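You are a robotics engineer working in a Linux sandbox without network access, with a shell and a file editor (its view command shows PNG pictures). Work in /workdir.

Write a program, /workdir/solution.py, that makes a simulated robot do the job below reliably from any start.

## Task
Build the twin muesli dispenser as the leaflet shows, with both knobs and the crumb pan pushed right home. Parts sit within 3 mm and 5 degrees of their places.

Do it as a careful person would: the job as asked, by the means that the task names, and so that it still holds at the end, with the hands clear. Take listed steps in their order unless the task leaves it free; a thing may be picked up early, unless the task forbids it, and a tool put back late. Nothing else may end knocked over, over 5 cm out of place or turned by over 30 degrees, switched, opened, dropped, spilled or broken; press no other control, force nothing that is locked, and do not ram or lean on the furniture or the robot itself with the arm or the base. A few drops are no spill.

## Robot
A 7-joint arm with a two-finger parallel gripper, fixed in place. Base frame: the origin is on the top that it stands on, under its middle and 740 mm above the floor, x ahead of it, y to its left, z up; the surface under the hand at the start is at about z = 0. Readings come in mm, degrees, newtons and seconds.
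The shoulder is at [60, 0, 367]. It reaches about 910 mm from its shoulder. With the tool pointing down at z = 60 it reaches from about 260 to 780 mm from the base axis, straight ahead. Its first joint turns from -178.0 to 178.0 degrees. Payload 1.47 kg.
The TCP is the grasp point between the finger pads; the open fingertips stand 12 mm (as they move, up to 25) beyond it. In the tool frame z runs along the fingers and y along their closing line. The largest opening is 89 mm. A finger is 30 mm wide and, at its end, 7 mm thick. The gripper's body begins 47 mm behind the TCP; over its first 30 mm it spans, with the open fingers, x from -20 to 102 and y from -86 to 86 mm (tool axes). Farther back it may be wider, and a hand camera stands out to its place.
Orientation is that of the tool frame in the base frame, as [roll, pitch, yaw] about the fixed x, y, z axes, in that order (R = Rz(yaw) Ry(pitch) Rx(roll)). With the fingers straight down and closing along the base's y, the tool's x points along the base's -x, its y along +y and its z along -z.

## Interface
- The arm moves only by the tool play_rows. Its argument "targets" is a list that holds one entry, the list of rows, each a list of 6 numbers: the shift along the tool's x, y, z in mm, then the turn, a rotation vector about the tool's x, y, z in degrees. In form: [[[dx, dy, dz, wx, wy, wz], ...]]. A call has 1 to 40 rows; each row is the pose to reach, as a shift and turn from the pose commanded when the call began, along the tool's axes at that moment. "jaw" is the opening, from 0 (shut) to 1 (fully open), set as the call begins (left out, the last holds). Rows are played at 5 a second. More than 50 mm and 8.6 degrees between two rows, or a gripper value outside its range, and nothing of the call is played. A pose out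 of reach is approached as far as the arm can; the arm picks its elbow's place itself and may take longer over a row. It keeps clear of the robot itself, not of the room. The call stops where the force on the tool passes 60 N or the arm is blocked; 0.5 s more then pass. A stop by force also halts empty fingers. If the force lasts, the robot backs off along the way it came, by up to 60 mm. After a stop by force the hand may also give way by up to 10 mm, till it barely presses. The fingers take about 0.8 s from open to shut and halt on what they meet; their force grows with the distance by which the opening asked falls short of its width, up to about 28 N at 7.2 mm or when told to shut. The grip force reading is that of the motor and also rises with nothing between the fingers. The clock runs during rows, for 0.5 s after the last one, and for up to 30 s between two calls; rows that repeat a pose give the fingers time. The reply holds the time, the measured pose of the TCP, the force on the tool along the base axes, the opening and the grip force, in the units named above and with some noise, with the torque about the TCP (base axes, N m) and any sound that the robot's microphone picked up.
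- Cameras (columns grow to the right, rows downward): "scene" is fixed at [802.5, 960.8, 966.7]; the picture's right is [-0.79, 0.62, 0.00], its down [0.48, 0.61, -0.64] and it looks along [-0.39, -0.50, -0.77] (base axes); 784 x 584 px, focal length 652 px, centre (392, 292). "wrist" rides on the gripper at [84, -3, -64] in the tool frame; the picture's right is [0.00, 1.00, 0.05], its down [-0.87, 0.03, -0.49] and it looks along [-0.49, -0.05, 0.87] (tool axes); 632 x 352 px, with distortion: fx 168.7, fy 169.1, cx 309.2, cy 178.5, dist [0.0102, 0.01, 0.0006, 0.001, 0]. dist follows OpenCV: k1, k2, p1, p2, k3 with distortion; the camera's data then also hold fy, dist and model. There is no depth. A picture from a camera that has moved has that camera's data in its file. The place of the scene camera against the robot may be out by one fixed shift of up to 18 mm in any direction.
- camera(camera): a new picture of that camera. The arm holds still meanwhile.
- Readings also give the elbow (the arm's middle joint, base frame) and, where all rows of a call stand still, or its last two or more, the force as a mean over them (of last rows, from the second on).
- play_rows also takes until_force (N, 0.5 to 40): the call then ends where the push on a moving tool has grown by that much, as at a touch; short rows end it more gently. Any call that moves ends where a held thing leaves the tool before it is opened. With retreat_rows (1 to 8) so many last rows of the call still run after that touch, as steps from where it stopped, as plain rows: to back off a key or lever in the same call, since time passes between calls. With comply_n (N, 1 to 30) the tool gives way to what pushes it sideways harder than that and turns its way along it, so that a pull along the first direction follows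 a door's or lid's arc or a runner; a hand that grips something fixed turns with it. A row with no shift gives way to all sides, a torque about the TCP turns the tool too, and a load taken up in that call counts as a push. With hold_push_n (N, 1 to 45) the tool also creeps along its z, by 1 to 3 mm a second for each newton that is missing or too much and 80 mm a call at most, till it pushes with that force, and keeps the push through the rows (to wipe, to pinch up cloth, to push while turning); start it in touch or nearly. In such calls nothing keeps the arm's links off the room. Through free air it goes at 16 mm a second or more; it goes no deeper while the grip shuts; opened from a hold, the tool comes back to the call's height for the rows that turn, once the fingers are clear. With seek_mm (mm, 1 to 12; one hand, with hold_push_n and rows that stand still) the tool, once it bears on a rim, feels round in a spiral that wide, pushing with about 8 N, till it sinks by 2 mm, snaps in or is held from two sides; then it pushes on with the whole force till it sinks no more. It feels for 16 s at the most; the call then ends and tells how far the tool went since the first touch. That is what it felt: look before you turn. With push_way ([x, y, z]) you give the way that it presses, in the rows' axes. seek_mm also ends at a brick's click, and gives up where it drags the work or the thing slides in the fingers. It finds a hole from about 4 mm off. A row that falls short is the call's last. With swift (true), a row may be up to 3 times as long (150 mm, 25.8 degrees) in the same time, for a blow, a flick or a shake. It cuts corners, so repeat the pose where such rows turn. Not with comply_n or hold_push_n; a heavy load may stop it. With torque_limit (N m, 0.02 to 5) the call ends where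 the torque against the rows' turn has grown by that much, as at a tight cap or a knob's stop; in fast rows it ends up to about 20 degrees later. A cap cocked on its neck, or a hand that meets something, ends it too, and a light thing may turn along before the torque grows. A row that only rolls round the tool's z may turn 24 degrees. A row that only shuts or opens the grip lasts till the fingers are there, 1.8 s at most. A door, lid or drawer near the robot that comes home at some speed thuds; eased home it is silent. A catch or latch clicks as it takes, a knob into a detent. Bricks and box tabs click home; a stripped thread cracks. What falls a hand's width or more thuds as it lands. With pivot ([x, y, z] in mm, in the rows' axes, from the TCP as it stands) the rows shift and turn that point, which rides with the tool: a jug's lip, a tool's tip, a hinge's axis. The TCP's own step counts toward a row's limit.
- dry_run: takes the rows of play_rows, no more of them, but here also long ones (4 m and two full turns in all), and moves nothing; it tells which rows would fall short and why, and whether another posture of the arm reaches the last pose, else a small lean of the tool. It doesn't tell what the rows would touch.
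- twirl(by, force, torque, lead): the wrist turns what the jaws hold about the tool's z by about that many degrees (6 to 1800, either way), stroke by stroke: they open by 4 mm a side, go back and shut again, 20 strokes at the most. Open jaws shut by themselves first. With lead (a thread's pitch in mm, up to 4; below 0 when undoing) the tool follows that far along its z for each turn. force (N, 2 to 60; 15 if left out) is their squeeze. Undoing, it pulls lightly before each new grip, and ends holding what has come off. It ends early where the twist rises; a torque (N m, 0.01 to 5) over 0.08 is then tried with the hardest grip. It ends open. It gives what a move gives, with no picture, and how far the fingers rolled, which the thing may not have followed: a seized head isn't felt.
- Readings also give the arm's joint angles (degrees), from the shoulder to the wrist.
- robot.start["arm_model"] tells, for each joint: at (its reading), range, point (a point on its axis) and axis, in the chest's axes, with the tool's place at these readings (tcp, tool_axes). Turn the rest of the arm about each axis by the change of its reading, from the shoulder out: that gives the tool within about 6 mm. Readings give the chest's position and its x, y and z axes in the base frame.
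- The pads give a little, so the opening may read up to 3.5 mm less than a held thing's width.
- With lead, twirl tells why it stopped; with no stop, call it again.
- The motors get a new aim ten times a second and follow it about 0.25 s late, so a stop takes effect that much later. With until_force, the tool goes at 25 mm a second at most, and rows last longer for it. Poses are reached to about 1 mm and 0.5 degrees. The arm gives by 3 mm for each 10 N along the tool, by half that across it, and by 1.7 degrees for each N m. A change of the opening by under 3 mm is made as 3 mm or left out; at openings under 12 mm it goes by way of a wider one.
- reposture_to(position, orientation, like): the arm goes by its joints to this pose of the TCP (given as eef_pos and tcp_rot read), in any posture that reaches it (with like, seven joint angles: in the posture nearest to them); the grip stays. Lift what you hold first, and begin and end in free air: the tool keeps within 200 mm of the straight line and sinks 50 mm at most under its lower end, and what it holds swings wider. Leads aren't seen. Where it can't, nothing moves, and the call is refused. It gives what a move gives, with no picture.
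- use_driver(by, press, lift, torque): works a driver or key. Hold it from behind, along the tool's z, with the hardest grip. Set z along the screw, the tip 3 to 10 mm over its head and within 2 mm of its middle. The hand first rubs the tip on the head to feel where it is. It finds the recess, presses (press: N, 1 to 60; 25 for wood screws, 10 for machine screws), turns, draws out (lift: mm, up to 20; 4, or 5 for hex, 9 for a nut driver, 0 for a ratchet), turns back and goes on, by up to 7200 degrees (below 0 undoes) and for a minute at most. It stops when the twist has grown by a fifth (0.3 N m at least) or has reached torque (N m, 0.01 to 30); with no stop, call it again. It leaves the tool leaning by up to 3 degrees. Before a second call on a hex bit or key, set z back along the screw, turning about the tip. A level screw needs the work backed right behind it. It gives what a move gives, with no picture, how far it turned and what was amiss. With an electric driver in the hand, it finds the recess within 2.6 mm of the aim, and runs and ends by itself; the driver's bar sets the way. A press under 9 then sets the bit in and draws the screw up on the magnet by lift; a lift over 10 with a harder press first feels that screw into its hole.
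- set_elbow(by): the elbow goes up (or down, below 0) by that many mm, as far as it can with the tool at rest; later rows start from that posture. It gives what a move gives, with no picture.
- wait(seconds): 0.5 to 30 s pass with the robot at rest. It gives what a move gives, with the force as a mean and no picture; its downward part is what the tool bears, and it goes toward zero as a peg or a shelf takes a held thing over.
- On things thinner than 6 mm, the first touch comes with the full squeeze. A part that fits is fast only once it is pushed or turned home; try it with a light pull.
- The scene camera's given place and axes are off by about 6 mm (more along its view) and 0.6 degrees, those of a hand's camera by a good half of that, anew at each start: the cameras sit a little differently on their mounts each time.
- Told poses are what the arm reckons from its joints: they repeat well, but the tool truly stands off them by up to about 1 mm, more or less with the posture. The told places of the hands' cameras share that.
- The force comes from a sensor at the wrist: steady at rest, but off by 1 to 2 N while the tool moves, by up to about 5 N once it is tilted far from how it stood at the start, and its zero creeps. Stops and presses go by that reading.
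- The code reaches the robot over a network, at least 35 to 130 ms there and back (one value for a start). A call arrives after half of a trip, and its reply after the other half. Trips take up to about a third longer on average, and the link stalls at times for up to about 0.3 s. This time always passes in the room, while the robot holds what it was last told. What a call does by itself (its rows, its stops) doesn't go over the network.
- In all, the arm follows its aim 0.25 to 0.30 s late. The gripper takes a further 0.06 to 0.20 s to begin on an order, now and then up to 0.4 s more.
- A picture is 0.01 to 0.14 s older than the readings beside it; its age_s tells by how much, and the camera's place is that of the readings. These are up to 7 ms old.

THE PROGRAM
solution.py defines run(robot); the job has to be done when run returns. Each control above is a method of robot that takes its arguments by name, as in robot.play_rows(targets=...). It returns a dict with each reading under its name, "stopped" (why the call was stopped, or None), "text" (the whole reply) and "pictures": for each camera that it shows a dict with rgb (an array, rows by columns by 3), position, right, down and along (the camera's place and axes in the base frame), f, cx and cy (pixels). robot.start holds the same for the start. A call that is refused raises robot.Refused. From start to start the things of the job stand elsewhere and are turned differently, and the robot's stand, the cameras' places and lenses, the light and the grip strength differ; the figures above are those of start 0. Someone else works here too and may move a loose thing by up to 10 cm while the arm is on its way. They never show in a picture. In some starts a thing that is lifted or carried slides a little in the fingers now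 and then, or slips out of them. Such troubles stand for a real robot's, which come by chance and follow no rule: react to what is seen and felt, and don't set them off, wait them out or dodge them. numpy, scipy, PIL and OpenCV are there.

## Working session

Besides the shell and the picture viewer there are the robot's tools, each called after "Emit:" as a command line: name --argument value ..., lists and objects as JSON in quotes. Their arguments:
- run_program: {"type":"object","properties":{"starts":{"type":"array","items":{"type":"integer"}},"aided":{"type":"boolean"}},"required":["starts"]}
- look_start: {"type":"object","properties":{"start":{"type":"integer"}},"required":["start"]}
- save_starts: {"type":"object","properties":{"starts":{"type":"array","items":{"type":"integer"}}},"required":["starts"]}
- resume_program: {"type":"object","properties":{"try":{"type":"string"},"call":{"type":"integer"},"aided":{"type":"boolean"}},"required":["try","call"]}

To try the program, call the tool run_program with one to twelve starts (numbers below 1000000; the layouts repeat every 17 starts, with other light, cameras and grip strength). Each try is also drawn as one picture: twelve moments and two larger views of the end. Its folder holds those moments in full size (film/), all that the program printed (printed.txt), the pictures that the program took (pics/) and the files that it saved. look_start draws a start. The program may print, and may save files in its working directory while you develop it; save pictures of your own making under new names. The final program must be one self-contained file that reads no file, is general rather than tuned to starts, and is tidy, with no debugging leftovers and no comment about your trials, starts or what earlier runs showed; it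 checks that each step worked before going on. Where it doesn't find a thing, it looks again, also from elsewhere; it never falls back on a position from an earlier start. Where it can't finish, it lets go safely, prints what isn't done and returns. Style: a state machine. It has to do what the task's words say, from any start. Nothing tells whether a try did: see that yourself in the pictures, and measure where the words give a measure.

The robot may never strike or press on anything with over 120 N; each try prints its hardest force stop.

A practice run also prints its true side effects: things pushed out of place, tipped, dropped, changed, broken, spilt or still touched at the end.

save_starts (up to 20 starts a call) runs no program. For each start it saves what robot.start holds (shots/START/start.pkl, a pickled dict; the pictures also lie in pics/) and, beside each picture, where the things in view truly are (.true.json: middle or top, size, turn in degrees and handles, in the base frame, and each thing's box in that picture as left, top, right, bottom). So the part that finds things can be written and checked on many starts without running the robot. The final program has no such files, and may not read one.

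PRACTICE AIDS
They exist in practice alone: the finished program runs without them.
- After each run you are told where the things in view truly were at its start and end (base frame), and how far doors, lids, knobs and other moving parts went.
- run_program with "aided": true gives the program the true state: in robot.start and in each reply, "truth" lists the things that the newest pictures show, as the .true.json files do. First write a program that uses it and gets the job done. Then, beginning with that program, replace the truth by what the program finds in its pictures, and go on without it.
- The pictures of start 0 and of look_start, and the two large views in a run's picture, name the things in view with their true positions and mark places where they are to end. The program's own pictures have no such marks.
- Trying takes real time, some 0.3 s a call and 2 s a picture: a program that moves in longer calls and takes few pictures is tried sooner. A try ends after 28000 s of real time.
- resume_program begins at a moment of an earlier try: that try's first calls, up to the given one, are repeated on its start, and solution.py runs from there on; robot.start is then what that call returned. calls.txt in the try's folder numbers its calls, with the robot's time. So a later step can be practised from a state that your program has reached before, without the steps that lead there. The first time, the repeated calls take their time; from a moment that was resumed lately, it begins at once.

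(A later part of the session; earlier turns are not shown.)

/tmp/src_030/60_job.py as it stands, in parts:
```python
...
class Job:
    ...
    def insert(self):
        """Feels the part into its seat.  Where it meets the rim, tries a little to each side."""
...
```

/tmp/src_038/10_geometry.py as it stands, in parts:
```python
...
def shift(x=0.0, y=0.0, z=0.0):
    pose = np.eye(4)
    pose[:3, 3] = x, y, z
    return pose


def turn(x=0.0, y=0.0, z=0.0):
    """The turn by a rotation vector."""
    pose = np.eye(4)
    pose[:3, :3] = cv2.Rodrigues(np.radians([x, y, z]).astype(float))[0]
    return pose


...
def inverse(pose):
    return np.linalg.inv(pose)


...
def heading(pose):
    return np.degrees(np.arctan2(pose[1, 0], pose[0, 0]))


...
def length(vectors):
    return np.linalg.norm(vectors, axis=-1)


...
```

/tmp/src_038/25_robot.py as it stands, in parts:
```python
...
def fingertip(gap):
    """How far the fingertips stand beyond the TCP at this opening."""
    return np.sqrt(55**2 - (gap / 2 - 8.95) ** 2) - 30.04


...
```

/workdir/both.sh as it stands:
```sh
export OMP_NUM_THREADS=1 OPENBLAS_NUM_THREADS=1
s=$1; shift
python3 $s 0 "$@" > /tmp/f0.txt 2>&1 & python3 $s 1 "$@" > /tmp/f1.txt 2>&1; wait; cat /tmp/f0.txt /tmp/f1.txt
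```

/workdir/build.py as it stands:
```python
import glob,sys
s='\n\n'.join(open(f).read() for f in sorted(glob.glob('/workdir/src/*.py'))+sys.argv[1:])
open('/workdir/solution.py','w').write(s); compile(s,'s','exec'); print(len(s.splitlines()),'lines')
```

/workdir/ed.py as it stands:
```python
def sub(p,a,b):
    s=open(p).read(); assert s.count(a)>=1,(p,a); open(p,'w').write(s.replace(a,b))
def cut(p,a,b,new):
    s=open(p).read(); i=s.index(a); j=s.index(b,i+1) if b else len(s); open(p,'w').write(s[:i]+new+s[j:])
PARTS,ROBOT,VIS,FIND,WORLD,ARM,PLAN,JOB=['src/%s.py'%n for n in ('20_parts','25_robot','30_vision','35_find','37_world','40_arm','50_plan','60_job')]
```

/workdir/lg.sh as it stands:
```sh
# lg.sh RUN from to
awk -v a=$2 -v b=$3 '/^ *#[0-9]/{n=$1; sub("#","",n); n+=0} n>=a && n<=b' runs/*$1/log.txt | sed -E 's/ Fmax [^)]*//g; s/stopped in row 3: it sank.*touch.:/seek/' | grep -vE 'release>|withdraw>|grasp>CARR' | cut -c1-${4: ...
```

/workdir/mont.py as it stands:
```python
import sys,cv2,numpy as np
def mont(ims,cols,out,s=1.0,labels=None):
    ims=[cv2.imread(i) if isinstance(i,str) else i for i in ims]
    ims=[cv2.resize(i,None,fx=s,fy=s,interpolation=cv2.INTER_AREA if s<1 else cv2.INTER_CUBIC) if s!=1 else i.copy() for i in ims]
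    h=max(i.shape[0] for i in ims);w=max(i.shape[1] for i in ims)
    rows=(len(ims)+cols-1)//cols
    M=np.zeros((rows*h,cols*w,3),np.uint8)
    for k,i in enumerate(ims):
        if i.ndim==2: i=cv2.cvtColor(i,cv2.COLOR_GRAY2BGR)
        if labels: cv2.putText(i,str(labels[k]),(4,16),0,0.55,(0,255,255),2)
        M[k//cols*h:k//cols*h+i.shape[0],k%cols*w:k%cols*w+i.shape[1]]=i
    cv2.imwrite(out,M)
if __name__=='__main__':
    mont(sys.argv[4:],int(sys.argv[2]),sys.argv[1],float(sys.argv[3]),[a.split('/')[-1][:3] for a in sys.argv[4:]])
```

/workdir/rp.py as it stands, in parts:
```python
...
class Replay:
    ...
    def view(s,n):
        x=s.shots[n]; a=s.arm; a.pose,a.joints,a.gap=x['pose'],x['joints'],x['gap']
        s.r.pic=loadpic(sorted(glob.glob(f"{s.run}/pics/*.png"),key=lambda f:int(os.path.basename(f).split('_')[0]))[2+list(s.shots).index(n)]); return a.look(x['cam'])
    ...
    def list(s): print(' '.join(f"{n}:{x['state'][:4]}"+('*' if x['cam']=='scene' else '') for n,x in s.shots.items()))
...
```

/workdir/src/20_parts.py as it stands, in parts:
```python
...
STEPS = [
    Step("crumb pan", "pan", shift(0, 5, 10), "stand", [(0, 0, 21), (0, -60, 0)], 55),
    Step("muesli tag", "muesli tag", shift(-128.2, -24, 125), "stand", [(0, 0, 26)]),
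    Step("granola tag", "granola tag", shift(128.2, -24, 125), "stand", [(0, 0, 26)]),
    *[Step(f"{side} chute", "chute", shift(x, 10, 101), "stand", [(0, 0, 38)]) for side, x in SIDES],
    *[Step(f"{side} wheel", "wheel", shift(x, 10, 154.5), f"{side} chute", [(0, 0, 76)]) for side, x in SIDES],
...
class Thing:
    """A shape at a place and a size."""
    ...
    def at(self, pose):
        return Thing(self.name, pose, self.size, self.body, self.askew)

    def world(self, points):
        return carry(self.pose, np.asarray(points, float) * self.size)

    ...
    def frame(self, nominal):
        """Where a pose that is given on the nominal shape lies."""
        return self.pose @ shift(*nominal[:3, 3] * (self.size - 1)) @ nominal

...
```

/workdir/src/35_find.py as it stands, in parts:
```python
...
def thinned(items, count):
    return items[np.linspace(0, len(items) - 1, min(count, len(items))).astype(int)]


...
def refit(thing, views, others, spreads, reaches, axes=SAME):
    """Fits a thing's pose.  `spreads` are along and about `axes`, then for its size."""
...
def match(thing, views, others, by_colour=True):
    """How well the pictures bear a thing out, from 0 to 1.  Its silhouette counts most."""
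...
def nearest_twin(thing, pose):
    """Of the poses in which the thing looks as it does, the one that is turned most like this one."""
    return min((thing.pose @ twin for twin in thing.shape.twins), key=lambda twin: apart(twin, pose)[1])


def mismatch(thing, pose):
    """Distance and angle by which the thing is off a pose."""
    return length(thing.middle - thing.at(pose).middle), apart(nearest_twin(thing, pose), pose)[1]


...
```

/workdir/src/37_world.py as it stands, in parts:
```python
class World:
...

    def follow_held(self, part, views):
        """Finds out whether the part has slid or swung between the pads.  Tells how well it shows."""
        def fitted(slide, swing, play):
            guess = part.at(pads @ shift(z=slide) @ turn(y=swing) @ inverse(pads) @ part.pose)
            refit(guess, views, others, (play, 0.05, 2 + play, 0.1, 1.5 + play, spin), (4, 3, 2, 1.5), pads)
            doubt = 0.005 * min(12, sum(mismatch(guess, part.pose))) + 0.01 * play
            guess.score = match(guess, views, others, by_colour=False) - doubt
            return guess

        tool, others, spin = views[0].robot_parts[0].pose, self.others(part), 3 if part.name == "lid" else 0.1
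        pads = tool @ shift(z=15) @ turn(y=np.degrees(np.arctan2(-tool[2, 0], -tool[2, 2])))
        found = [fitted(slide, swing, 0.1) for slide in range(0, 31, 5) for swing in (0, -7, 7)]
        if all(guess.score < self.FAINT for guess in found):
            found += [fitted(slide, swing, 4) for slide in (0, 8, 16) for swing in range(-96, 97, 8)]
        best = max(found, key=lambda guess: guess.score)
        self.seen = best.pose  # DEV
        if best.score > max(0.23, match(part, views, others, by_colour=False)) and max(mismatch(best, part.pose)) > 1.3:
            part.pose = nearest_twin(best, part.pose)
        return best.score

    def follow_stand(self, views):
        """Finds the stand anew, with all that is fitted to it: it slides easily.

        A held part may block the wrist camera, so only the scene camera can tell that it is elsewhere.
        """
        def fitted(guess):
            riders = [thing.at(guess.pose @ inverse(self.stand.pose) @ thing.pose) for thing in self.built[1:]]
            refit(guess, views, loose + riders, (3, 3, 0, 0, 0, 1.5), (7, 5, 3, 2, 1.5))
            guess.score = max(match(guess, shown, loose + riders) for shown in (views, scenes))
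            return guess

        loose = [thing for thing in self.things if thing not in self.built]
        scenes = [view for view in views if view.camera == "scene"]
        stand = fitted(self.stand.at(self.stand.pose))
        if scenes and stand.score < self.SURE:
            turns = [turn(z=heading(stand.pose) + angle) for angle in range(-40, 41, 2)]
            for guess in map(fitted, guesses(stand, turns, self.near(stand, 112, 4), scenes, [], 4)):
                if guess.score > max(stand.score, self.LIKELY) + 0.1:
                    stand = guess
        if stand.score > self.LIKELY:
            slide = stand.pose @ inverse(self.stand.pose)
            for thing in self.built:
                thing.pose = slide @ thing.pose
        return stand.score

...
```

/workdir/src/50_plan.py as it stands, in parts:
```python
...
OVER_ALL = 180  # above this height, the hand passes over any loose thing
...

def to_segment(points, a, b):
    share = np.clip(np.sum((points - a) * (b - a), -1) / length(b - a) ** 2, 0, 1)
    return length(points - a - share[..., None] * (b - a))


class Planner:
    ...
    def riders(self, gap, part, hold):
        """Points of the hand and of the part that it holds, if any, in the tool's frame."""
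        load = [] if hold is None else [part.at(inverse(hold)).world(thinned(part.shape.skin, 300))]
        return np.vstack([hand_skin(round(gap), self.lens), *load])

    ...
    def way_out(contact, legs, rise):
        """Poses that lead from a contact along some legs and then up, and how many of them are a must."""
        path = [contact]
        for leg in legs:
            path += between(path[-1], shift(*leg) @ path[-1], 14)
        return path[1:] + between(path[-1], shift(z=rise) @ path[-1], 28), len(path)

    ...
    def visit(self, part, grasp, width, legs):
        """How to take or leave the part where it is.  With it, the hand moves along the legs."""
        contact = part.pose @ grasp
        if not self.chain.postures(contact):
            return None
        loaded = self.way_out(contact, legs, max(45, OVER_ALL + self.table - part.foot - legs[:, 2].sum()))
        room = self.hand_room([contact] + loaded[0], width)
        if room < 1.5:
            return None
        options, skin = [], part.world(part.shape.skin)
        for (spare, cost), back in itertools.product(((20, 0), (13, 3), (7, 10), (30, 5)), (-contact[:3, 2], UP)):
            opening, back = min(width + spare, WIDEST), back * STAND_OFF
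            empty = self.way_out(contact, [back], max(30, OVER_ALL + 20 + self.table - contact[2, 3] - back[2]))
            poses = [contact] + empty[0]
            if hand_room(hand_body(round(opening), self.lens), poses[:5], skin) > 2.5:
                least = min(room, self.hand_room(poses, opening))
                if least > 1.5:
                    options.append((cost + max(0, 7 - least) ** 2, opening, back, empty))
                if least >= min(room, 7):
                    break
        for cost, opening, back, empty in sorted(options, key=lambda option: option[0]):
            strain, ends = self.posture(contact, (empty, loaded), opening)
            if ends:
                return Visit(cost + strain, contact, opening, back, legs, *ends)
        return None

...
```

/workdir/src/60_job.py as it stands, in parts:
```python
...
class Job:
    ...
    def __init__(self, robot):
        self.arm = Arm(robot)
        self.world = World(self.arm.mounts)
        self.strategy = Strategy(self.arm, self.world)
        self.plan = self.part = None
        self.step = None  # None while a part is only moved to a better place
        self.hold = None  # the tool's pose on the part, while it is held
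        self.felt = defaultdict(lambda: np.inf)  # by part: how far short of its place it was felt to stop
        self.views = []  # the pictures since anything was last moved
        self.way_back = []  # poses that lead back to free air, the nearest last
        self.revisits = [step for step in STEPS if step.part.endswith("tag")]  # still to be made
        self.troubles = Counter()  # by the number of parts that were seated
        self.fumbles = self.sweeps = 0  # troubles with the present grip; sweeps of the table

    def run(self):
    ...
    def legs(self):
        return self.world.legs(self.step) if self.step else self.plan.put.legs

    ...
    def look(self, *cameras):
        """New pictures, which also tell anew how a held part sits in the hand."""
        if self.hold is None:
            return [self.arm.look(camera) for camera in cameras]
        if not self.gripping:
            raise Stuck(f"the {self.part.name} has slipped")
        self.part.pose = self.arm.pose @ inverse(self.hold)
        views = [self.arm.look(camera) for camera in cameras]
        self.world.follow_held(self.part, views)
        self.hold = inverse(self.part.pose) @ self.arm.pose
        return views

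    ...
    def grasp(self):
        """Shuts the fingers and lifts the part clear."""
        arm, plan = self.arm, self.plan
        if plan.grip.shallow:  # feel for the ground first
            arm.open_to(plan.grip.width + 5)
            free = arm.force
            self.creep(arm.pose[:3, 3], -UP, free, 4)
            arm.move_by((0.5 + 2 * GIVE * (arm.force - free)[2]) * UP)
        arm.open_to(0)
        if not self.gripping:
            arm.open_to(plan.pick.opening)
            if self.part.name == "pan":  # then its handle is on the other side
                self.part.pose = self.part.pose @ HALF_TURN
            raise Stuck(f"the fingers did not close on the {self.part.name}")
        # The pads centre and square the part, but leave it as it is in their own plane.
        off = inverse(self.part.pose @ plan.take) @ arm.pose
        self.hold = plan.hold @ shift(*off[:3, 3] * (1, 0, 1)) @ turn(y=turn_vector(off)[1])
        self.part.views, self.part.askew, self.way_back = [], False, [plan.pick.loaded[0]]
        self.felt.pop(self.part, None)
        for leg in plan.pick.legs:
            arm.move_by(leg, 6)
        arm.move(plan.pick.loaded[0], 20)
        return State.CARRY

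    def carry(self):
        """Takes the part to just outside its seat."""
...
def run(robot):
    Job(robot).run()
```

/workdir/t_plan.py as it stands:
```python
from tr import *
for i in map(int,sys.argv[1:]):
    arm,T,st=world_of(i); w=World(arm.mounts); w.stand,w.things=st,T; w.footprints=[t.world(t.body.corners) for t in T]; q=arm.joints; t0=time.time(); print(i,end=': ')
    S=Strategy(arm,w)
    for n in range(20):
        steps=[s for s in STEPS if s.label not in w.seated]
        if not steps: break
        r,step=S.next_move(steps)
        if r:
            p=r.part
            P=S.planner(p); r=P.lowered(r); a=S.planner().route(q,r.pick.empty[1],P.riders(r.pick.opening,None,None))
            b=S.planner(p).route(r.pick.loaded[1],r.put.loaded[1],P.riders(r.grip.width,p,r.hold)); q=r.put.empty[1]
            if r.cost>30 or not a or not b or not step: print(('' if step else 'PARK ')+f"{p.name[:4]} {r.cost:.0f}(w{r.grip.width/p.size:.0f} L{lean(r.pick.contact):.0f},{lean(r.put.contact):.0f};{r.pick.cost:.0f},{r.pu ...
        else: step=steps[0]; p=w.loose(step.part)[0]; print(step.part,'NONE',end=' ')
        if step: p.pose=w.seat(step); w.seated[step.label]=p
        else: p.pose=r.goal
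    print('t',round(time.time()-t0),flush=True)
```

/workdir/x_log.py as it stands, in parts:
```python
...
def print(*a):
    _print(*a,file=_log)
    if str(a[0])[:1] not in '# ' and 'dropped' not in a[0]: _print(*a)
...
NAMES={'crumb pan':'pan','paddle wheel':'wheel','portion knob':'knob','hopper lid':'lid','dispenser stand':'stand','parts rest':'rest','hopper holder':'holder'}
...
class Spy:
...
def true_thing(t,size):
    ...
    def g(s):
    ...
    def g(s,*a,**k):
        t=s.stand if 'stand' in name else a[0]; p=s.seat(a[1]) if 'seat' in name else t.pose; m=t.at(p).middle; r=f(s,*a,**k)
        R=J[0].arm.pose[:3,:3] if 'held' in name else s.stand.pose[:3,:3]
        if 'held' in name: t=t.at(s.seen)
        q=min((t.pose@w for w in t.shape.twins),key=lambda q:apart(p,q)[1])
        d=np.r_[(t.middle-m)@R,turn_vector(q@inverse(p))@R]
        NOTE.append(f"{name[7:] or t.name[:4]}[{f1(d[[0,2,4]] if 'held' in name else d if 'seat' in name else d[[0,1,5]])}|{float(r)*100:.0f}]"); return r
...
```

View /workdir/v/a.png

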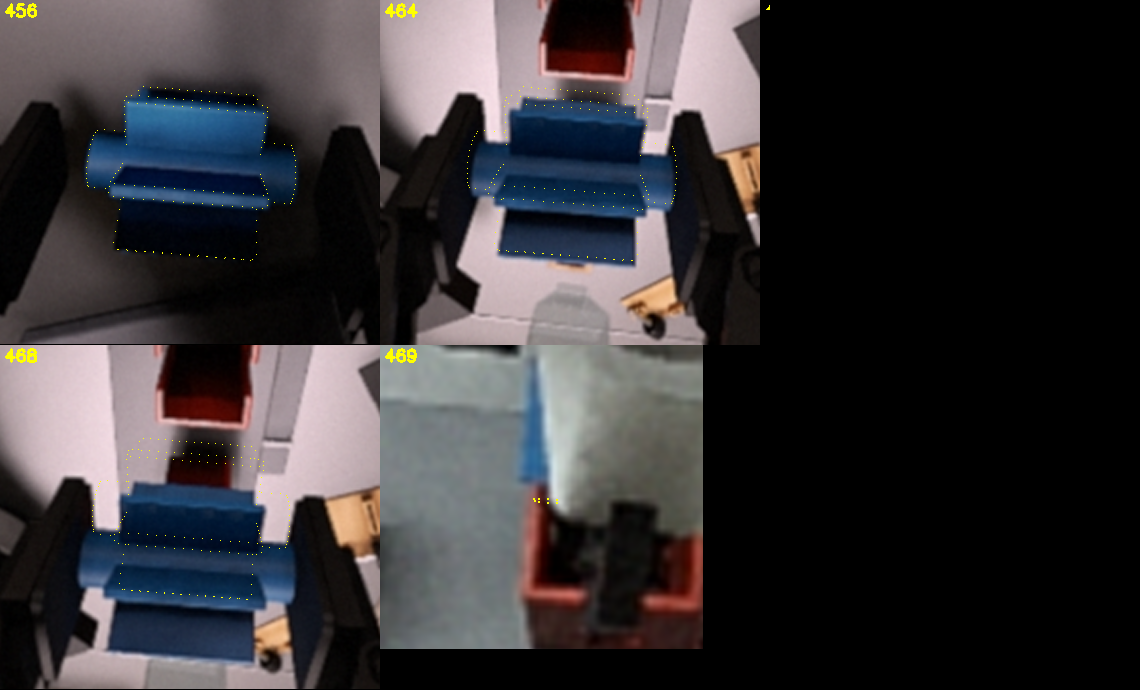

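```bash
cd /workdir && export OMP_NUM_THREADS=1 OPENBLAS_NUM_THREADS=1 && cat > t_slide.py <<'E'
from rp import *
def cases(pattern):
  for f in sorted(glob.glob(f'runs/{pattern}*/log.pkl')):
    R=Replay(os.path.dirname(f)); first=None
    for n,x in R.shots.items():
        if x['hold'] is None: first=None; continue
        if first is None: first=x['hold']
        if x['cam']!='scene' or x['part'] is None or x['state']!='carry': continue
        p=Thing(*x['things'][x['part']]); p.pose=x['pose']@inverse(first)
        T=[t for t in (x['truth'] or [])+(R.shots[n-1]['truth'] or []) if NAMES.get(t['name'],t['name'])==p.name]
        if not T: continue
        t=min(T,key=lambda t:length(t['centre']-p.middle))
        if length(t['centre']-p.middle)<120: yield R,n,p,t,first
if __name__=='__main__':
  last=None
  for R,n,p,t,first in cases(sys.argv[1]):
    x=R.shots[n]; d=(t['centre']-p.middle)@x['pose'][:3,:3]
    if length(d)>3 and first is not last: last=first; print(R.run[5:],n,p.name,d.round(),'g',(-x['pose'][2,:3]).round(1),'tilt',t['tilt'])
E
python3 t_slide.py '0[23]'; sh lg.sh 039_start76 775 824 200; python3 - <<'E'
from rp import *
R=Replay('039_start76')
for n,x in R.shots.items():
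    if 780<n<826 and x['cam']=='scene': print(n,x['pose'][:3,3].round(),[(t['name'][-3:],t['centre'],t['tilt']) for t in x['truth'] if t['name'] in('hopper','hopper lid') and t['centre'][2]<200])
E
```

```text
024_start42 169 lid [ 2.  0. -2.] g [-0.7  0.   0.7] tilt 1
024_start42 388 wheel [ 2. -1. -3.] g [-0. -0.  1.] tilt 90
024_start42 441 wheel [ 3. -0. -2.] g [-0.  0.  1.] tilt 89
024_start47 167 hopper [ 2. -0.  5.] g [ 0. -0.  1.] tilt 94
026_start37 175 muesli tag [ 0. -1.  4.] g [0. 0. 1.] tilt 1
026_start37 229 granola tag [-0. -1.  4.] g [ 0. -0.  1.] tilt 1
026_start42 121 pan [ 3.  1. -0.] g [-0.  0.  1.] tilt 0
026_start42 419 wheel [ 2. -0. -2.] g [ 0. -0.  1.] tilt 90
030_start52 133 lid [-4.  1.  4.] g [-0.7  0.   0.7] tilt 0
030_start56 198 muesli tag [ 3. -0. -3.] g [-0.9  0.   0.5] tilt 1
030_start56 655 hopper [-0. -0.  3.] g [-0. -0.  1.] tilt 0
030_start58 70 pan [-1. -1.  7.] g [-0. -0.  1.] tilt 1
030_start58 590 hopper [-1. -0.  3.] g [-0. -0.  1.] tilt 1
030_start62 344 chute [ 3. -0.  5.] g [-0.3  0.   1. ] tilt 5
030_start62 661 hopper [0. 0. 5.] g [-0.  0.  1.] tilt 1
030_start66 905 hopper [-0.  0.  4.] g [0. 0. 1.] tilt 0
031_start41 932 knob [-0.  0. -3.] g [-0.   0.3  1. ] tilt 92
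031_start41 1220 knob [-1. -1. -4.] g [0.2 0.3 1. ] tilt 90
031_start66 170 pan [ 1. -1. -4.] g [-0. -0.  1.] tilt 1
034_start51 305 granola tag [ 2. -0. -4.] g [-0.5  0.   0.9] tilt 93
034_start55 674 wheel [ 2. -1. -4.] g [0.3 0.  1. ] tilt 72
034_start55 993 hopper [-48.  -0.  16.] g [0.5 0.  0.9] tilt 28
034_start57 411 chute [ 1. -0. -3.] g [0.5 0.  0.9] tilt 1
035_start60 226 pan [-3.  0. -0.] g [ 0. -0.  1.] tilt 0
035_start60 363 muesli tag [ 2.  1. -3.] g [-0.  0.  1.] tilt 7
036_start76 690 hopper [-0. -2. 24.] g [0. 0. 1.] tilt 2
037_start76 153 hopper [36.  0. 89.] g [-0.3  0.   1. ] tilt 174
037_start76 266 lid [-2. -0. -4.] g [-0.7 -0.   0.7] tilt 43
038_start76 198 muesli tag [-0. -0.  5.] g [-0.  0.  1.] tilt 1
039_start76 796 hopper [-18.  -1.  54.] g [-0. -0.  1.] tilt 143
039_start93 465 wheel [-5. -0.  1.] g [ 0. -0.  1.] tilt 90
#789 approach>GRAS  hopp[0.1,0.7,0|46] hopp[-0.1,0.1,-0.1|40] hopp[0,-0.1,0|32] cpu13
    #793 reposture_to  {'heard': 'thud'} F [0.2, 0.6, 1.8]
    #794 reposture_to  {'heard': 'thud'} F [0.8, -0.3, 0.6]
#799 carry>LOWE  held[-26,63,-49|21] stand[-0.1,0.8,0.2|63] held[-0.8,8.9,-7.3|23] stand[0.1,0.3,0.1|60] cpu12
#817 lower>RELE  creep(-3.6)
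#823 check>RECO  hopp[-2.4,0,0.2|38] cpu8
#824 recover>CHOO  
#824 choose>APPR == left hopper cost 57 w3 lean 60,30 
782 [683. 438.  98.] [('lid', [694.0, 140.0, 8.0], 0), ('per', [638.0, 501.0, 34.0], 90), ('lid', [839.0, 296.0, 8.0], 0)]
789 [692. 448.  44.] [('lid', [694.0, 140.0, 8.0], 0), ('per', [638.0, 501.0, 34.0], 90), ('lid', [839.0, 296.0, 8.0], 0)]
796 [638.  -5. 147.] [('lid', [694.0, 140.0, 8.0], 0), ('per', [598.0, -46.0, 76.0], 143), ('lid', [960.0, 200.0, -732.0], 180)]
799 [638.  -5.  74.] [('lid', [694.0, 140.0, 8.0], 0), ('per', [583.0, -61.0, 48.0], 102), ('lid', [960.0, 200.0, -732.0], 180)]
823 [638.  -5. 192.] [('lid', [694.0, 140.0, 8.0], 0), ('per', [583.0, -61.0, 34.0], 90), ('lid', [960.0, 200.0, -732.0], 180)]
```

```bash
cd /workdir && export OMP_NUM_THREADS=1 OPENBLAS_NUM_THREADS=1 && cat > /tmp/e.py <<'E'
import sys; sys.path.insert(0,'/workdir')
from ed import *
cut(WORLD,'    def follow_held(','    def follow_stand(','''    def follow_held(self, part, taken, gap, views):
        """Finds out how far the part has slid or swung from the pose `taken`.  Tells how well it shows."""
        def fitted(pose, play):
            guess = part.at(pose)
            refit(guess, views, others, (play, 0.05, 2 + play, 0.1, 1.5 + play, spin), (4, 3, 2, 1.5), pads)
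            doubt = 0.005 * min(12, sum(mismatch(guess, part.pose))) + 0.007 * play
            skin = carry(inverse(tool), guess.world(part.shape.skin))
            pinched = (np.abs(np.abs(skin - (0, 0, fingertip(gap) - 20)) - (0, gap / 2, 0)) < (15, 5, 20)).all(1).any()
            guess.score = pinched * match(guess, views, others, by_colour=False) - doubt
            return guess

        tool, others, spin = views[0].robot_parts[0].pose, self.others(part), 3 if part.name == "lid" else 0.1
        pads = tool @ shift(z=15) @ turn(y=np.degrees(np.arctan2(-tool[2, 0], -tool[2, 2])))
        found = [fitted(part.pose, 0.1)]
        for enough, play, moves in (
                (1, 0.1, ([0], range(0, 31, 5), (0, -7, 7))),
                (self.LIKELY if part.shape.clear else self.SURE, 3, ((-9, -4, 4, 9), (0, 6, 12), (-6, 6))),
                (self.FAINT if part.shape.clear else self.LIKELY, 4, ([0], (0, 8, 16), range(-96, 97, 8)))):
            if all(guess.score < enough for guess in found):
                found += [fitted(pads @ shift(side, 0, slide) @ turn(y=swing) @ inverse(pads) @ taken, play)
                          for side, slide, swing in itertools.product(*moves)]
        best = max(found, key=lambda guess: guess.score)
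        self.seen = best.pose  # DEV
        if best.score > max(0.22, match(part, views, others, by_colour=False)) and max(mismatch(best, part.pose)) > 1.3:
            part.pose = nearest_twin(best, part.pose)
        return best.score

''')
sub(JOB,'''        self.hold = None  # the tool's pose on the part, while it is held
''','''        self.hold = self.first_hold = None  # the tool's pose on the part while it is held: now, and at first
''')
sub(JOB,'self.world.follow_held(self.part, views)','self.world.follow_held(self.part, self.arm.pose @ inverse(self.first_hold), self.arm.gap, views)')
sub(JOB,'self.hold = plan.hold @ shift(','self.hold = self.first_hold = plan.hold @ shift(')
sub(PLAN,'''        """Points of the hand and of the part that it holds, if any, in the tool's frame."""
        load = [] if hold is None else [part.at(inverse(hold)).world(thinned(part.shape.skin, 300))]
''','''        """Points of the hand and of the part that it holds, if any, in the tool's frame."""
        load = [] if hold is None else [thing.world(thinned(part.shape.skin, 300)) for thing in swings(part, hold)]
''')
sub(PLAN,'''def to_segment(''','''def swings(part, hold):
    """The held part in the tool's frame; if it sticks out far, also as it may swing down between the pads."""
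    held = part.at(inverse(hold))
    x, _, z = held.middle
    angles = np.linspace(0, -np.degrees(np.arctan2(x, z)), 4 if abs(x) > 45 else 1)
    return [held.at(turn(y=angle) @ held.pose) for angle in angles]


def to_segment(''')
sub(PLAN,'''        loaded = self.way_out(contact, legs, max(45, OVER_ALL + self.table - part.foot - legs[:, 2].sum()))
''','''        foot = min(thing.at(contact @ thing.pose).foot for thing in swings(part, grasp))
        loaded = self.way_out(contact, legs, max(45, OVER_ALL + self.table - foot - legs[:, 2].sum()))
''')
E
python3 /tmp/e.py; cat > t_held3.py <<'E'
from t_slide import *
from collections import defaultdict
res=defaultdict(list); g=np.random.default_rng(int(sys.argv[1])); last=None
for k,(R,n,p0,t,first) in enumerate(cases(sys.argv[2])):
    x=R.shots[n]; d0=(t['centre']-p0.middle)@x['pose'][:3,:3]
    if k%2!=int(sys.argv[1]) or (length(d0)<4 and g.random()>.3): continue
    w,p=R.world(n); V=[R.view(n-1),R.view(n)]
    for pert in (0,1) if length(d0)<4 else (0,):
        pads=x['pose']@shift(z=15); q=(g.uniform(-8,8),g.uniform(-12,0),g.uniform(-10,10)) if pert else (0,0,0)
        p.pose=pads@shift(q[0],0,q[1])@turn(y=q[2])@inverse(pads)@p0.pose; t0=time.process_time()
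        s=w.follow_held(p,p.pose,x['gap'],V); d=(t['centre']-p.middle)@x['pose'][:3,:3]; res[p.name[-5:],pert].append((length(d),time.process_time()-t0))
        if length(d)>3.5 or length(d0)>4: print(R.run[5:],n,p.name,'pert',np.round(q),'was',d0.round(),'now',d.round(),round(s,2),flush=True)
for k,v in sorted(res.items()): v=np.array(v); print(k,len(v),'med %.1f bad %d t %.1f'%(np.median(v[:,0]),(v[:,0]>3.5).sum(),v[:,1].mean()),end='; ')
print()
E
sh both.sh t_held3.py '03[5-9]'
```

```text
036_start72 262 granola tag pert [ 4. -6. -4.] was [-0. -0. -1.] now [-3. -0.  4.] 0.62
036_start76 191 muesli tag pert [  2. -11.   7.] was [-2. -0.  0.] now [-5. -0.  0.] 0.56
036_start76 690 hopper pert [0 0 0] was [-0. -2. 24.] now [-0. -2. -1.] 0.33
036_start76 704 hopper pert [0 0 0] was [ 0. -2. 24.] now [ 0. -2. -1.] 0.36
036_start76 716 hopper pert [0 0 0] was [-0. -2. 23.] now [-0. -2. -1.] 0.41
036_start76 788 hopper pert [0 0 0] was [ 1. -1. 23.] now [ 1. -1. -6.] 0.44
036_start76 854 hopper pert [0 0 0] was [ 1. -2. 23.] now [ 1. -2. -3.] 0.46
036_start76 934 hopper pert [0 0 0] was [ 1. -2. 24.] now [ 1. -2. -0.] 0.44
036_start76 1004 hopper pert [0 0 0] was [ 1. -2. 23.] now [ 1. -2. -0.] 0.43
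037_start69 65 pan pert [ 4. -5. -9.] was [-1. -1.  0.] now [-4. -1.  5.] 0.46
037_start69 243 granola tag pert [  5. -11.  -3.] was [-0.  0. -0.] now [-5.  0. -3.] 0.53
037_start76 95 pan pert [ 6. -1.  0.] was [-0. -1.  0.] now [-6. -1.  2.] 0.5
037_start76 159 hopper pert [0 0 0] was [39. -1. 90.] now [-5. -1. -0.] 0.24
037_start76 272 lid pert [0 0 0] was [-2.  0. -4.] now [ 6.  0. -2.] 0.49
037_start76 285 lid pert [0 0 0] was [-3. -0. -3.] now [ 1. -0. -0.] 0.5
038_start69 65 pan pert [ 4. -0.  2.] was [-1. -1.  0.] now [-6. -1.  1.] 0.43
038_start69 177 muesli tag pert [  3. -10.   2.] was [-0. -0. -0.] now [-3. -0. -9.] 0.61
038_start76 201 muesli tag pert [0 0 0] was [-0. -0.  5.] now [-2. -0.  2.] 0.55
039_start76 799 hopper pert [0 0 0] was [ 3. -0. 10.] now [ 0. -0.  1.] 0.28
039_start89 366 wheel pert [-0. -7. -2.] was [ 1.  0. -1.] now [ 2.  0. -3.] 0.39
039_start93 208 muesli tag pert [ 4. -9. -6.] was [ 0. -0. -0.] now [-2. -0.  9.] 0.52
039_start93 469 wheel pert [0 0 0] was [-4.  0.  1.] now [ 1.  0. -2.] 0.63
039_start93 478 wheel pert [0 0 0] was [-4. -0.  1.] now [ 1. -0. -1.] 0.64
039_start93 487 wheel pert [0 0 0] was [-5.  0.  0.] now [-0.  0. -1.] 0.47
039_start93 516 wheel pert [0 0 0] was [-5.  0.  1.] now [ 0.  0. -1.] 0.47
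039_start93 547 wheel pert [0 0 0] was [-5. -0.  0.] now [-0. -0. -0.] 0.46
039_start93 578 wheel pert [0 0 0] was [-5. -0.  1.] now [ 1. -0. -1.] 0.55
039_start93 588 wheel pert [0 0 0] was [-5.  0.  0.] now [ 2.  0. -1.] 0.6
039_start93 623 wheel pert [0 0 0] was [-8. -0.  1.] now [ 2. -0. -1.] 0.57
039_start93 634 wheel pert [0 0 0] was [-8. -0.  0.] now [ 2. -0. -1.] 0.6
039_start93 669 wheel pert [0 0 0] was [-9. -0.  2.] now [ 2. -0. -2.] 0.55
039_start98 77 pan pert [ 3. -8. -6.] was [ 2. -1. -0.] now [ 4. -1.  2.] 0.5
('a tag', 0) 5 med 0.7 bad 0 t 0.7; ('a tag', 1) 5 med 3.2 bad 2 t 0.7; ('chute', 0) 6 med 0.6 bad 0 t 1.4; ('chute', 1) 6 med 1.0 bad 0 t 1.9; ('i tag', 0) 5 med 0.7 bad 0 t 0.6; ('i tag', 1) 4 med 6.9 bad 3 t 0.6; ('knob', 0) 8 med 1.1 bad 0 t 1.2; ('knob', 1) 8 med 2.2 bad 0 t 1.7; ('lid', 0) 3 med 0.6 bad 1 t 2.9; ('lid', 1) 1 med 0.7 bad 0 t 1.5; ('opper', 0) 15 med 1.6 bad 3 t 2.2; ('opper', 1) 6 med 2.6 bad 0 t 2.3; ('pan', 0) 6 med 1.5 bad 0 t 1.2; ('pan', 1) 6 med 5.1 bad 4 t 1.9; ('wheel', 0) 25 med 1.0 bad 0 t 1.2; ('wheel', 1) 15 med 1.1 bad 1 t 1.4; 
035_start60 366 muesli tag pert [0 0 0] was [ 3.  0. -3.] now [ 2.  0. -4.] 0.48
035_start60 366 muesli tag pert [ 7. -8. -2.] was [ 3.  0. -3.] now [ 1.  0. -4.] 0.46
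036_start71 780 lid pert [-5. -0.  0.] was [ 0. -0. -1.] now [ 5. -0. -1.] 0.55
036_start72 465 wheel pert [ 5. -4.  6.] was [ 1. -0. -3.] now [-4. -0.  1.] 0.24
036_start76 247 granola tag pert [-5. -4.  6.] was [-1. -0. -0.] now [ 3. -0.  4.] 0.59
036_start76 697 hopper pert [0 0 0] was [-1. -2. 24.] now [-1. -2. -0.] 0.36
036_start76 713 hopper pert [0 0 0] was [ 0. -1. 23.] now [ 0. -1. -1.] 0.39
036_start76 785 hopper pert [0 0 0] was [ 1. -2. 24.] now [ 1. -2. -0.] 0.41
036_start76 851 hopper pert [0 0 0] was [ 0. -1. 24.] now [-0. -1. -0.] 0.42
036_start76 931 hopper pert [0 0 0] was [ 1. -2. 23.] now [ 1. -2. -3.] 0.42
036_start76 1001 hopper pert [0 0 0] was [ 1. -1. 23.] now [ 1. -1. -1.] 0.42
036_start81 104 pan pert [0 0 0] was [2. 0. 0.] now [ 2.  0. -4.] 0.46
036_start81 104 pan pert [  5. -10.  -2.] was [2. 0. 0.] now [-3.  0. -9.] 0.38
036_start81 631 hopper pert [ 2. -7.  5.] was [-0. -0. -0.] now [-1. -0. -4.] 0.26
037_start68 309 chute pert [ 8. -9. -5.] was [ 1.  0. -2.] now [ 2.  0. -3.] 0.4
037_start70 303 granola tag pert [  6. -11.   5.] was [0. 1. 0.] now [-3.  1.  4.] 0.42
037_start76 153 hopper pert [0 0 0] was [36.  0. 89.] now [-5.  0. -2.] 0.32
037_start76 266 lid pert [0 0 0] was [-2. -0. -4.] now [ 4. -0. -2.] 0.56
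037_start76 282 lid pert [0 0 0] was [-3. -0. -4.] now [ 2. -0. -0.] 0.36
038_start68 281 granola tag pert [-0. -0. -4.] was [-0.  0. -1.] now [ 1.  0. -5.] 0.51
038_start76 76 pan pert [ -5. -10.   1.] was [-1. -1.  1.] now [ 4. -1.  2.] 0.37
038_start76 198 muesli tag pert [0 0 0] was [-0. -0.  5.] now [-2. -0.  1.] 0.6
038_start76 622 knob pert [-6. -8. -8.] was [ 1. -0. -1.] now [ 3. -0. -2.] 0.46
039_start76 796 hopper pert [0 0 0] was [-18.  -1.  54.] now [-18.  -1.  54.] 0.22
039_start93 205 muesli tag pert [ -7. -11.  -5.] was [0. 0. 0.] now [ 8.  0. -6.] 0.56
039_start93 368 chute pert [-3. -2.  5.] was [ 1.  1. -0.] now [ 2.  1. -3.] 0.49
039_start93 465 wheel pert [0 0 0] was [-5. -0.  1.] now [ 2. -0. -2.] 0.62
039_start93 472 wheel pert [0 0 0] was [-5.  1.  0.] now [ 1.  1. -1.] 0.64
039_start93 481 wheel pert [0 0 0] was [-4. -0.  1.] now [ 1. -0. -1.] 0.66
039_start93 490 wheel pert [0 0 0] was [-5. -0.  1.] now [-0. -0.  0.] 0.47
039_start93 519 wheel pert [0 0 0] was [-5. -0.  1.] now [ 0. -0. -0.] 0.47
039_start93 550 wheel pert [0 0 0] was [-4.  1.  0.] now [ 1.  1. -1.] 0.5
039_start93 581 wheel pert [0 0 0] was [-5. -0.  1.] now [ 1. -0. -1.] 0.58
039_start93 591 wheel pert [0 0 0] was [-8.  0.  1.] now [ 1.  0. -1.] 0.59
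039_start93 631 wheel pert [0 0 0] was [-8.  1.  1.] now [ 1.  1. -1.] 0.51
039_start93 666 wheel pert [0 0 0] was [-9. -0.  2.] now [ 2. -0. -2.] 0.57
039_start98 147 muesli tag pert [-4. -6.  0.] was [-0.  0.  1.] now [ 4.  0. -3.] 0.59
('a tag', 0) 3 med 0.8 bad 0 t 0.8; ('a tag', 1) 3 med 4.8 bad 3 t 0.6; ('chute', 0) 10 med 0.8 bad 0 t 1.4; ('chute', 1) 10 med 2.1 bad 2 t 2.2; ('i tag', 0) 4 med 1.1 bad 1 t 0.8; ('i tag', 1) 3 med 4.7 bad 3 t 0.6; ('knob', 0) 6 med 1.2 bad 0 t 1.1; ('knob', 1) 6 med 1.2 bad 1 t 1.4; ('lid', 0) 14 med 1.1 bad 1 t 1.3; ('lid', 1) 12 med 1.6 bad 1 t 1.3; ('opper', 0) 14 med 1.4 bad 3 t 2.5; ('opper', 1) 6 med 2.0 bad 1 t 3.8; ('pan', 0) 5 med 0.9 bad 1 t 1.6; ('pan', 1) 5 med 2.8 bad 2 t 2.0; ('wheel', 0) 23 med 1.3 bad 0 t 1.3; ('wheel', 1) 13 med 1.6 bad 1 t 1.4; 
```

```bash
cd /workdir && export OMP_NUM_THREADS=1 OPENBLAS_NUM_THREADS=1 && cat > t_held3.py <<'E'
from t_slide import *
import dev
from collections import defaultdict
res=defaultdict(list); g=np.random.default_rng(int(sys.argv[1])); last=None
for k,(R,n,p0,t,first) in enumerate(cases(sys.argv[2])):
    x=R.shots[n]; d0=(t['centre']-p0.middle)@x['pose'][:3,:3]
    if k%2!=int(sys.argv[1]) or length(d0)>3 or (p0.name[-3:] not in ('pan','tag') and g.random()>.4): continue
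    w,p=R.world(n); V=[R.view(n-1),R.view(n)]
    for pert in (0,1):
      pads=x['pose']@shift(z=15); q=(g.uniform(4,7)*g.choice([-1,1]),g.uniform(-2,0),0) if pert else (0,0,0)
      for mode in (0,1):
        w.SURE=1 if mode else .5
        p.pose=pads@shift(q[0],0,q[1])@turn(y=q[2])@inverse(pads)@p0.pose
        s=w.follow_held(p,p.pose,x['gap'],V); d=(t['centre']-p.middle); res[p.name[-3:],pert,mode].append(length(d[:2]))
pickle.dump(dict(res),open(f'/tmp/h{sys.argv[1]}.pkl','wb'))
E
cat > /tmp/hs.py <<'E'
import pickle,numpy as np
A,B=[pickle.load(open(f'/tmp/h{k}.pkl','rb')) for k in (0,1)]
for k in sorted(A):
    v=np.array(A[k]+B.get(k,[])); print(k,len(v),'med %.1f bad %d'%(np.median(v),(v>3).sum()),end='\n' if k[1:]==(1,1) else ' | ')
E
timeout 570 sh both.sh t_held3.py '03[5-9]'; python3 /tmp/hs.py
```

```text
Traceback (most recent call last):
  File "/tmp/hs.py", line 2, in <module>
    A,B=[pickle.load(open(f'/tmp/h{k}.pkl','rb')) for k in (0,1)]
                     ~~~~^^^^^^^^^^^^^^^^^^^^^^^
FileNotFoundError: [Errno 2] No such file or directory: '/tmp/h0.pkl'
```

```bash
cd /workdir && pgrep -af t_held3; sleep 1; pkill -f t_held3; sh both.sh t_held3.py '03[6-9]'; python3 /tmp/hs.py
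```

```text
Still running in the background as job /tmp/bash_jobs.1000/953037d5ae91 (pid 14135).
```

```bash
cat /tmp/bash_jobs.1000/953037d5ae91/stdout /tmp/bash_jobs.1000/953037d5ae91/stderr
```

```text
('eel', 0, 0) 29 med 0.6 bad 0 | ('eel', 0, 1) 29 med 0.6 bad 0 | ('eel', 1, 0) 29 med 0.8 bad 1 | ('eel', 1, 1) 29 med 0.8 bad 1
('lid', 0, 0) 25 med 0.6 bad 0 | ('lid', 0, 1) 25 med 0.6 bad 0 | ('lid', 1, 0) 25 med 0.6 bad 4 | ('lid', 1, 1) 25 med 0.6 bad 4
('nob', 0, 0) 24 med 0.5 bad 0 | ('nob', 0, 1) 24 med 0.5 bad 0 | ('nob', 1, 0) 24 med 2.3 bad 6 | ('nob', 1, 1) 24 med 2.3 bad 6
('pan', 0, 0) 32 med 0.9 bad 0 | ('pan', 0, 1) 32 med 0.9 bad 0 | ('pan', 1, 0) 32 med 5.7 bad 32 | ('pan', 1, 1) 32 med 5.7 bad 32
('per', 0, 0) 19 med 0.5 bad 0 | ('per', 0, 1) 19 med 0.5 bad 0 | ('per', 1, 0) 19 med 4.7 bad 14 | ('per', 1, 1) 19 med 4.7 bad 14
('tag', 0, 0) 54 med 0.6 bad 0 | ('tag', 0, 1) 54 med 0.6 bad 3 | ('tag', 1, 0) 54 med 3.3 bad 29 | ('tag', 1, 1) 54 med 1.6 bad 18
('ute', 0, 0) 21 med 0.6 bad 0 | ('ute', 0, 1) 21 med 0.6 bad 0 | ('ute', 1, 0) 21 med 1.3 bad 1 | ('ute', 1, 1) 21 med 1.3 bad 1
```

```bash
cd /workdir && export OMP_NUM_THREADS=1 OPENBLAS_NUM_THREADS=1 && cat > t_whl.py <<'E'
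from rp import *
from collections import defaultdict
A=defaultdict(list)
for f in sorted(glob.glob(f'runs/{sys.argv[1]}*/log.pkl')):
    R=Replay(os.path.dirname(f)); D=defaultdict(dict)
    for n,x in R.shots.items():
        T=x['truth'] or []; st=[t for t in T if 'stand' in t['name']]
        if not st or not x['things'] or 'seated' not in x: continue
        size=st[0]['size'][0]/320; S=true_thing(st[0],size); yaw=heading(x['things'][0][1])
        S=true_thing({**st[0],'yaw':np.clip(yaw,st[0]['yaw']-.5,st[0]['yaw']+.5)},size)
        ph='end' if 'left knob' in x['seated'] and 'right knob' in x['seated'] else 'pre' if 'wheel' in (x['step'] or '') or 'knob' in (x['step'] or '') and x['state'] in('approach','carry') and not any('knob' in k for k in x['seated']) else None
        for s in STEPS:
            if s.label not in x['seated'] or not ph: continue
            m=Thing(s.part,S.frame(s.seat),size).middle
            for t in T:
                if NAMES.get(t['name'],t['name'])==s.part and length(m-t['centre'])<7: D[ph,s.label][tuple(t['centre'])+tuple(st[0]['centre'])]=(t['centre']-m)@S.pose[:3,:3]
    for (ph,l),v in D.items(): A[ph,l.split()[1]].append(np.mean(list(v.values()),0))
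for k,v in sorted(A.items()):
    v=np.array(v); print(k,len(v),'mean',v.mean(0),'sd',v.std(0),'top',np.sort(length(v))[-4:].round(1))
print(np.sort(np.array(A['end','wheel'])[:,1]).round(1))
E
python3 t_whl.py '03'
```

```text
('end', 'chute') 44 mean [-0.05  0.35 -0.05] sd [0.52 0.51 0.52] top [1.4 1.4 1.5 1.6]
('end', 'hopper') 38 mean [-0.05  0.34 -0.06] sd [0.82 0.78 0.49] top [1.8 1.9 2.1 2.1]
('end', 'knob') 44 mean [-0.09 -0.16  0.22] sd [0.84 0.66 0.4 ] top [1.9 1.9 2.2 2.4]
('end', 'lid') 18 mean [-0.3   0.68  0.98] sd [0.82 0.58 0.57] top [2.1 2.1 2.4 2.4]
('end', 'pan') 21 mean [-0.    0.05 -0.11] sd [0.97 0.42 0.48] top [1.7 1.7 1.7 1.9]
('end', 'tag') 44 mean [-0.01  0.04  0.25] sd [0.66 0.73 0.37] top [1.6 1.7 2.  2. ]
('end', 'wheel') 44 mean [-0.11  1.67  0.36] sd [0.91 0.64 0.38] top [2.8 2.9 3.1 3.3]
('pre', 'chute') 52 mean [ 0.13 -0.16 -0.01] sd [0.53 0.5  0.54] top [1.4 1.4 1.4 1.6]
('pre', 'pan') 25 mean [ 0.02 -0.2  -0.11] sd [0.98 0.51 0.47] top [1.7 1.7 1.9 2.5]
('pre', 'tag') 52 mean [-0.15 -0.11  0.27] sd [0.64 0.75 0.38] top [1.8 1.8 1.9 1.9]
('pre', 'wheel') 46 mean [0.27 0.15 0.36] sd [0.8  0.66 0.37] top [1.9 1.9 2.  2.1]
[-0.   0.4  0.4  0.6  0.7  0.9  0.9  1.1  1.2  1.2  1.2  1.5  1.5  1.6  1.6  1.6  1.6  1.6  1.6  1.6  1.7  1.7  1.7  1.7  1.8  1.8  1.8  1.8  1.9  2.   2.   2.   2.1  2.1  2.2  2.2  2.3  2.4  2.4
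  2.5  2.6  2.7  2.7  2.7]
```

```bash
cd /workdir && export OMP_NUM_THREADS=1 OPENBLAS_NUM_THREADS=1 && (python3 t_plan.py 8 4 > /tmp/p0.txt 2>&1 & python3 t_plan.py 13 16 > /tmp/p1.txt 2>&1; wait; cat /tmp/p0.txt /tmp/p1.txt); python3 build.py x_log.py
```

```text
8: PARK hopp 62(w49 L15,0;9,0 j5 2) [11] PARK lid 50(w22 L45,45;5,4 j5 64) [12] PARK whee 37(w45 L15,15;10,4 j5 -31) [33] hopp 57(w3 L60,30;7,1 j5 -102) [11] t 76
4: PARK lid 26(w22 L30,30;0,3 j5 -1) [12] PARK whee 87(w56 L21,15;34,2 j5 24) [12] knob 32(w32 L0,0;7,25 j5 0) [11] PARK knob 39(w32 L15,15;25,3 j5 11) [12] hopp 58(w3 L60,30;7,2 j5 -7) [22] t 77
13: PARK hopp 21(w39 L0,0;0,1 j5 -0) [11] chut 49(w3 L15,15;23,3 j5 38) [23] whee 44(w56 L15,15;7,17 j5 41) [22] hopp 51(w3 L45,45;5,2 j5 -44) [22] t 96
16: PARK lid 27(w22 L30,30;3,2 j5 -12) [11] chut 40(w56 L30,30;14,3 j5 -16) [12] whee 33(w56 L0,0;28,5 j5 0) [11] whee 81(w56 L15,15;59,18 j5 169) [22] t 34
2472 lines
```

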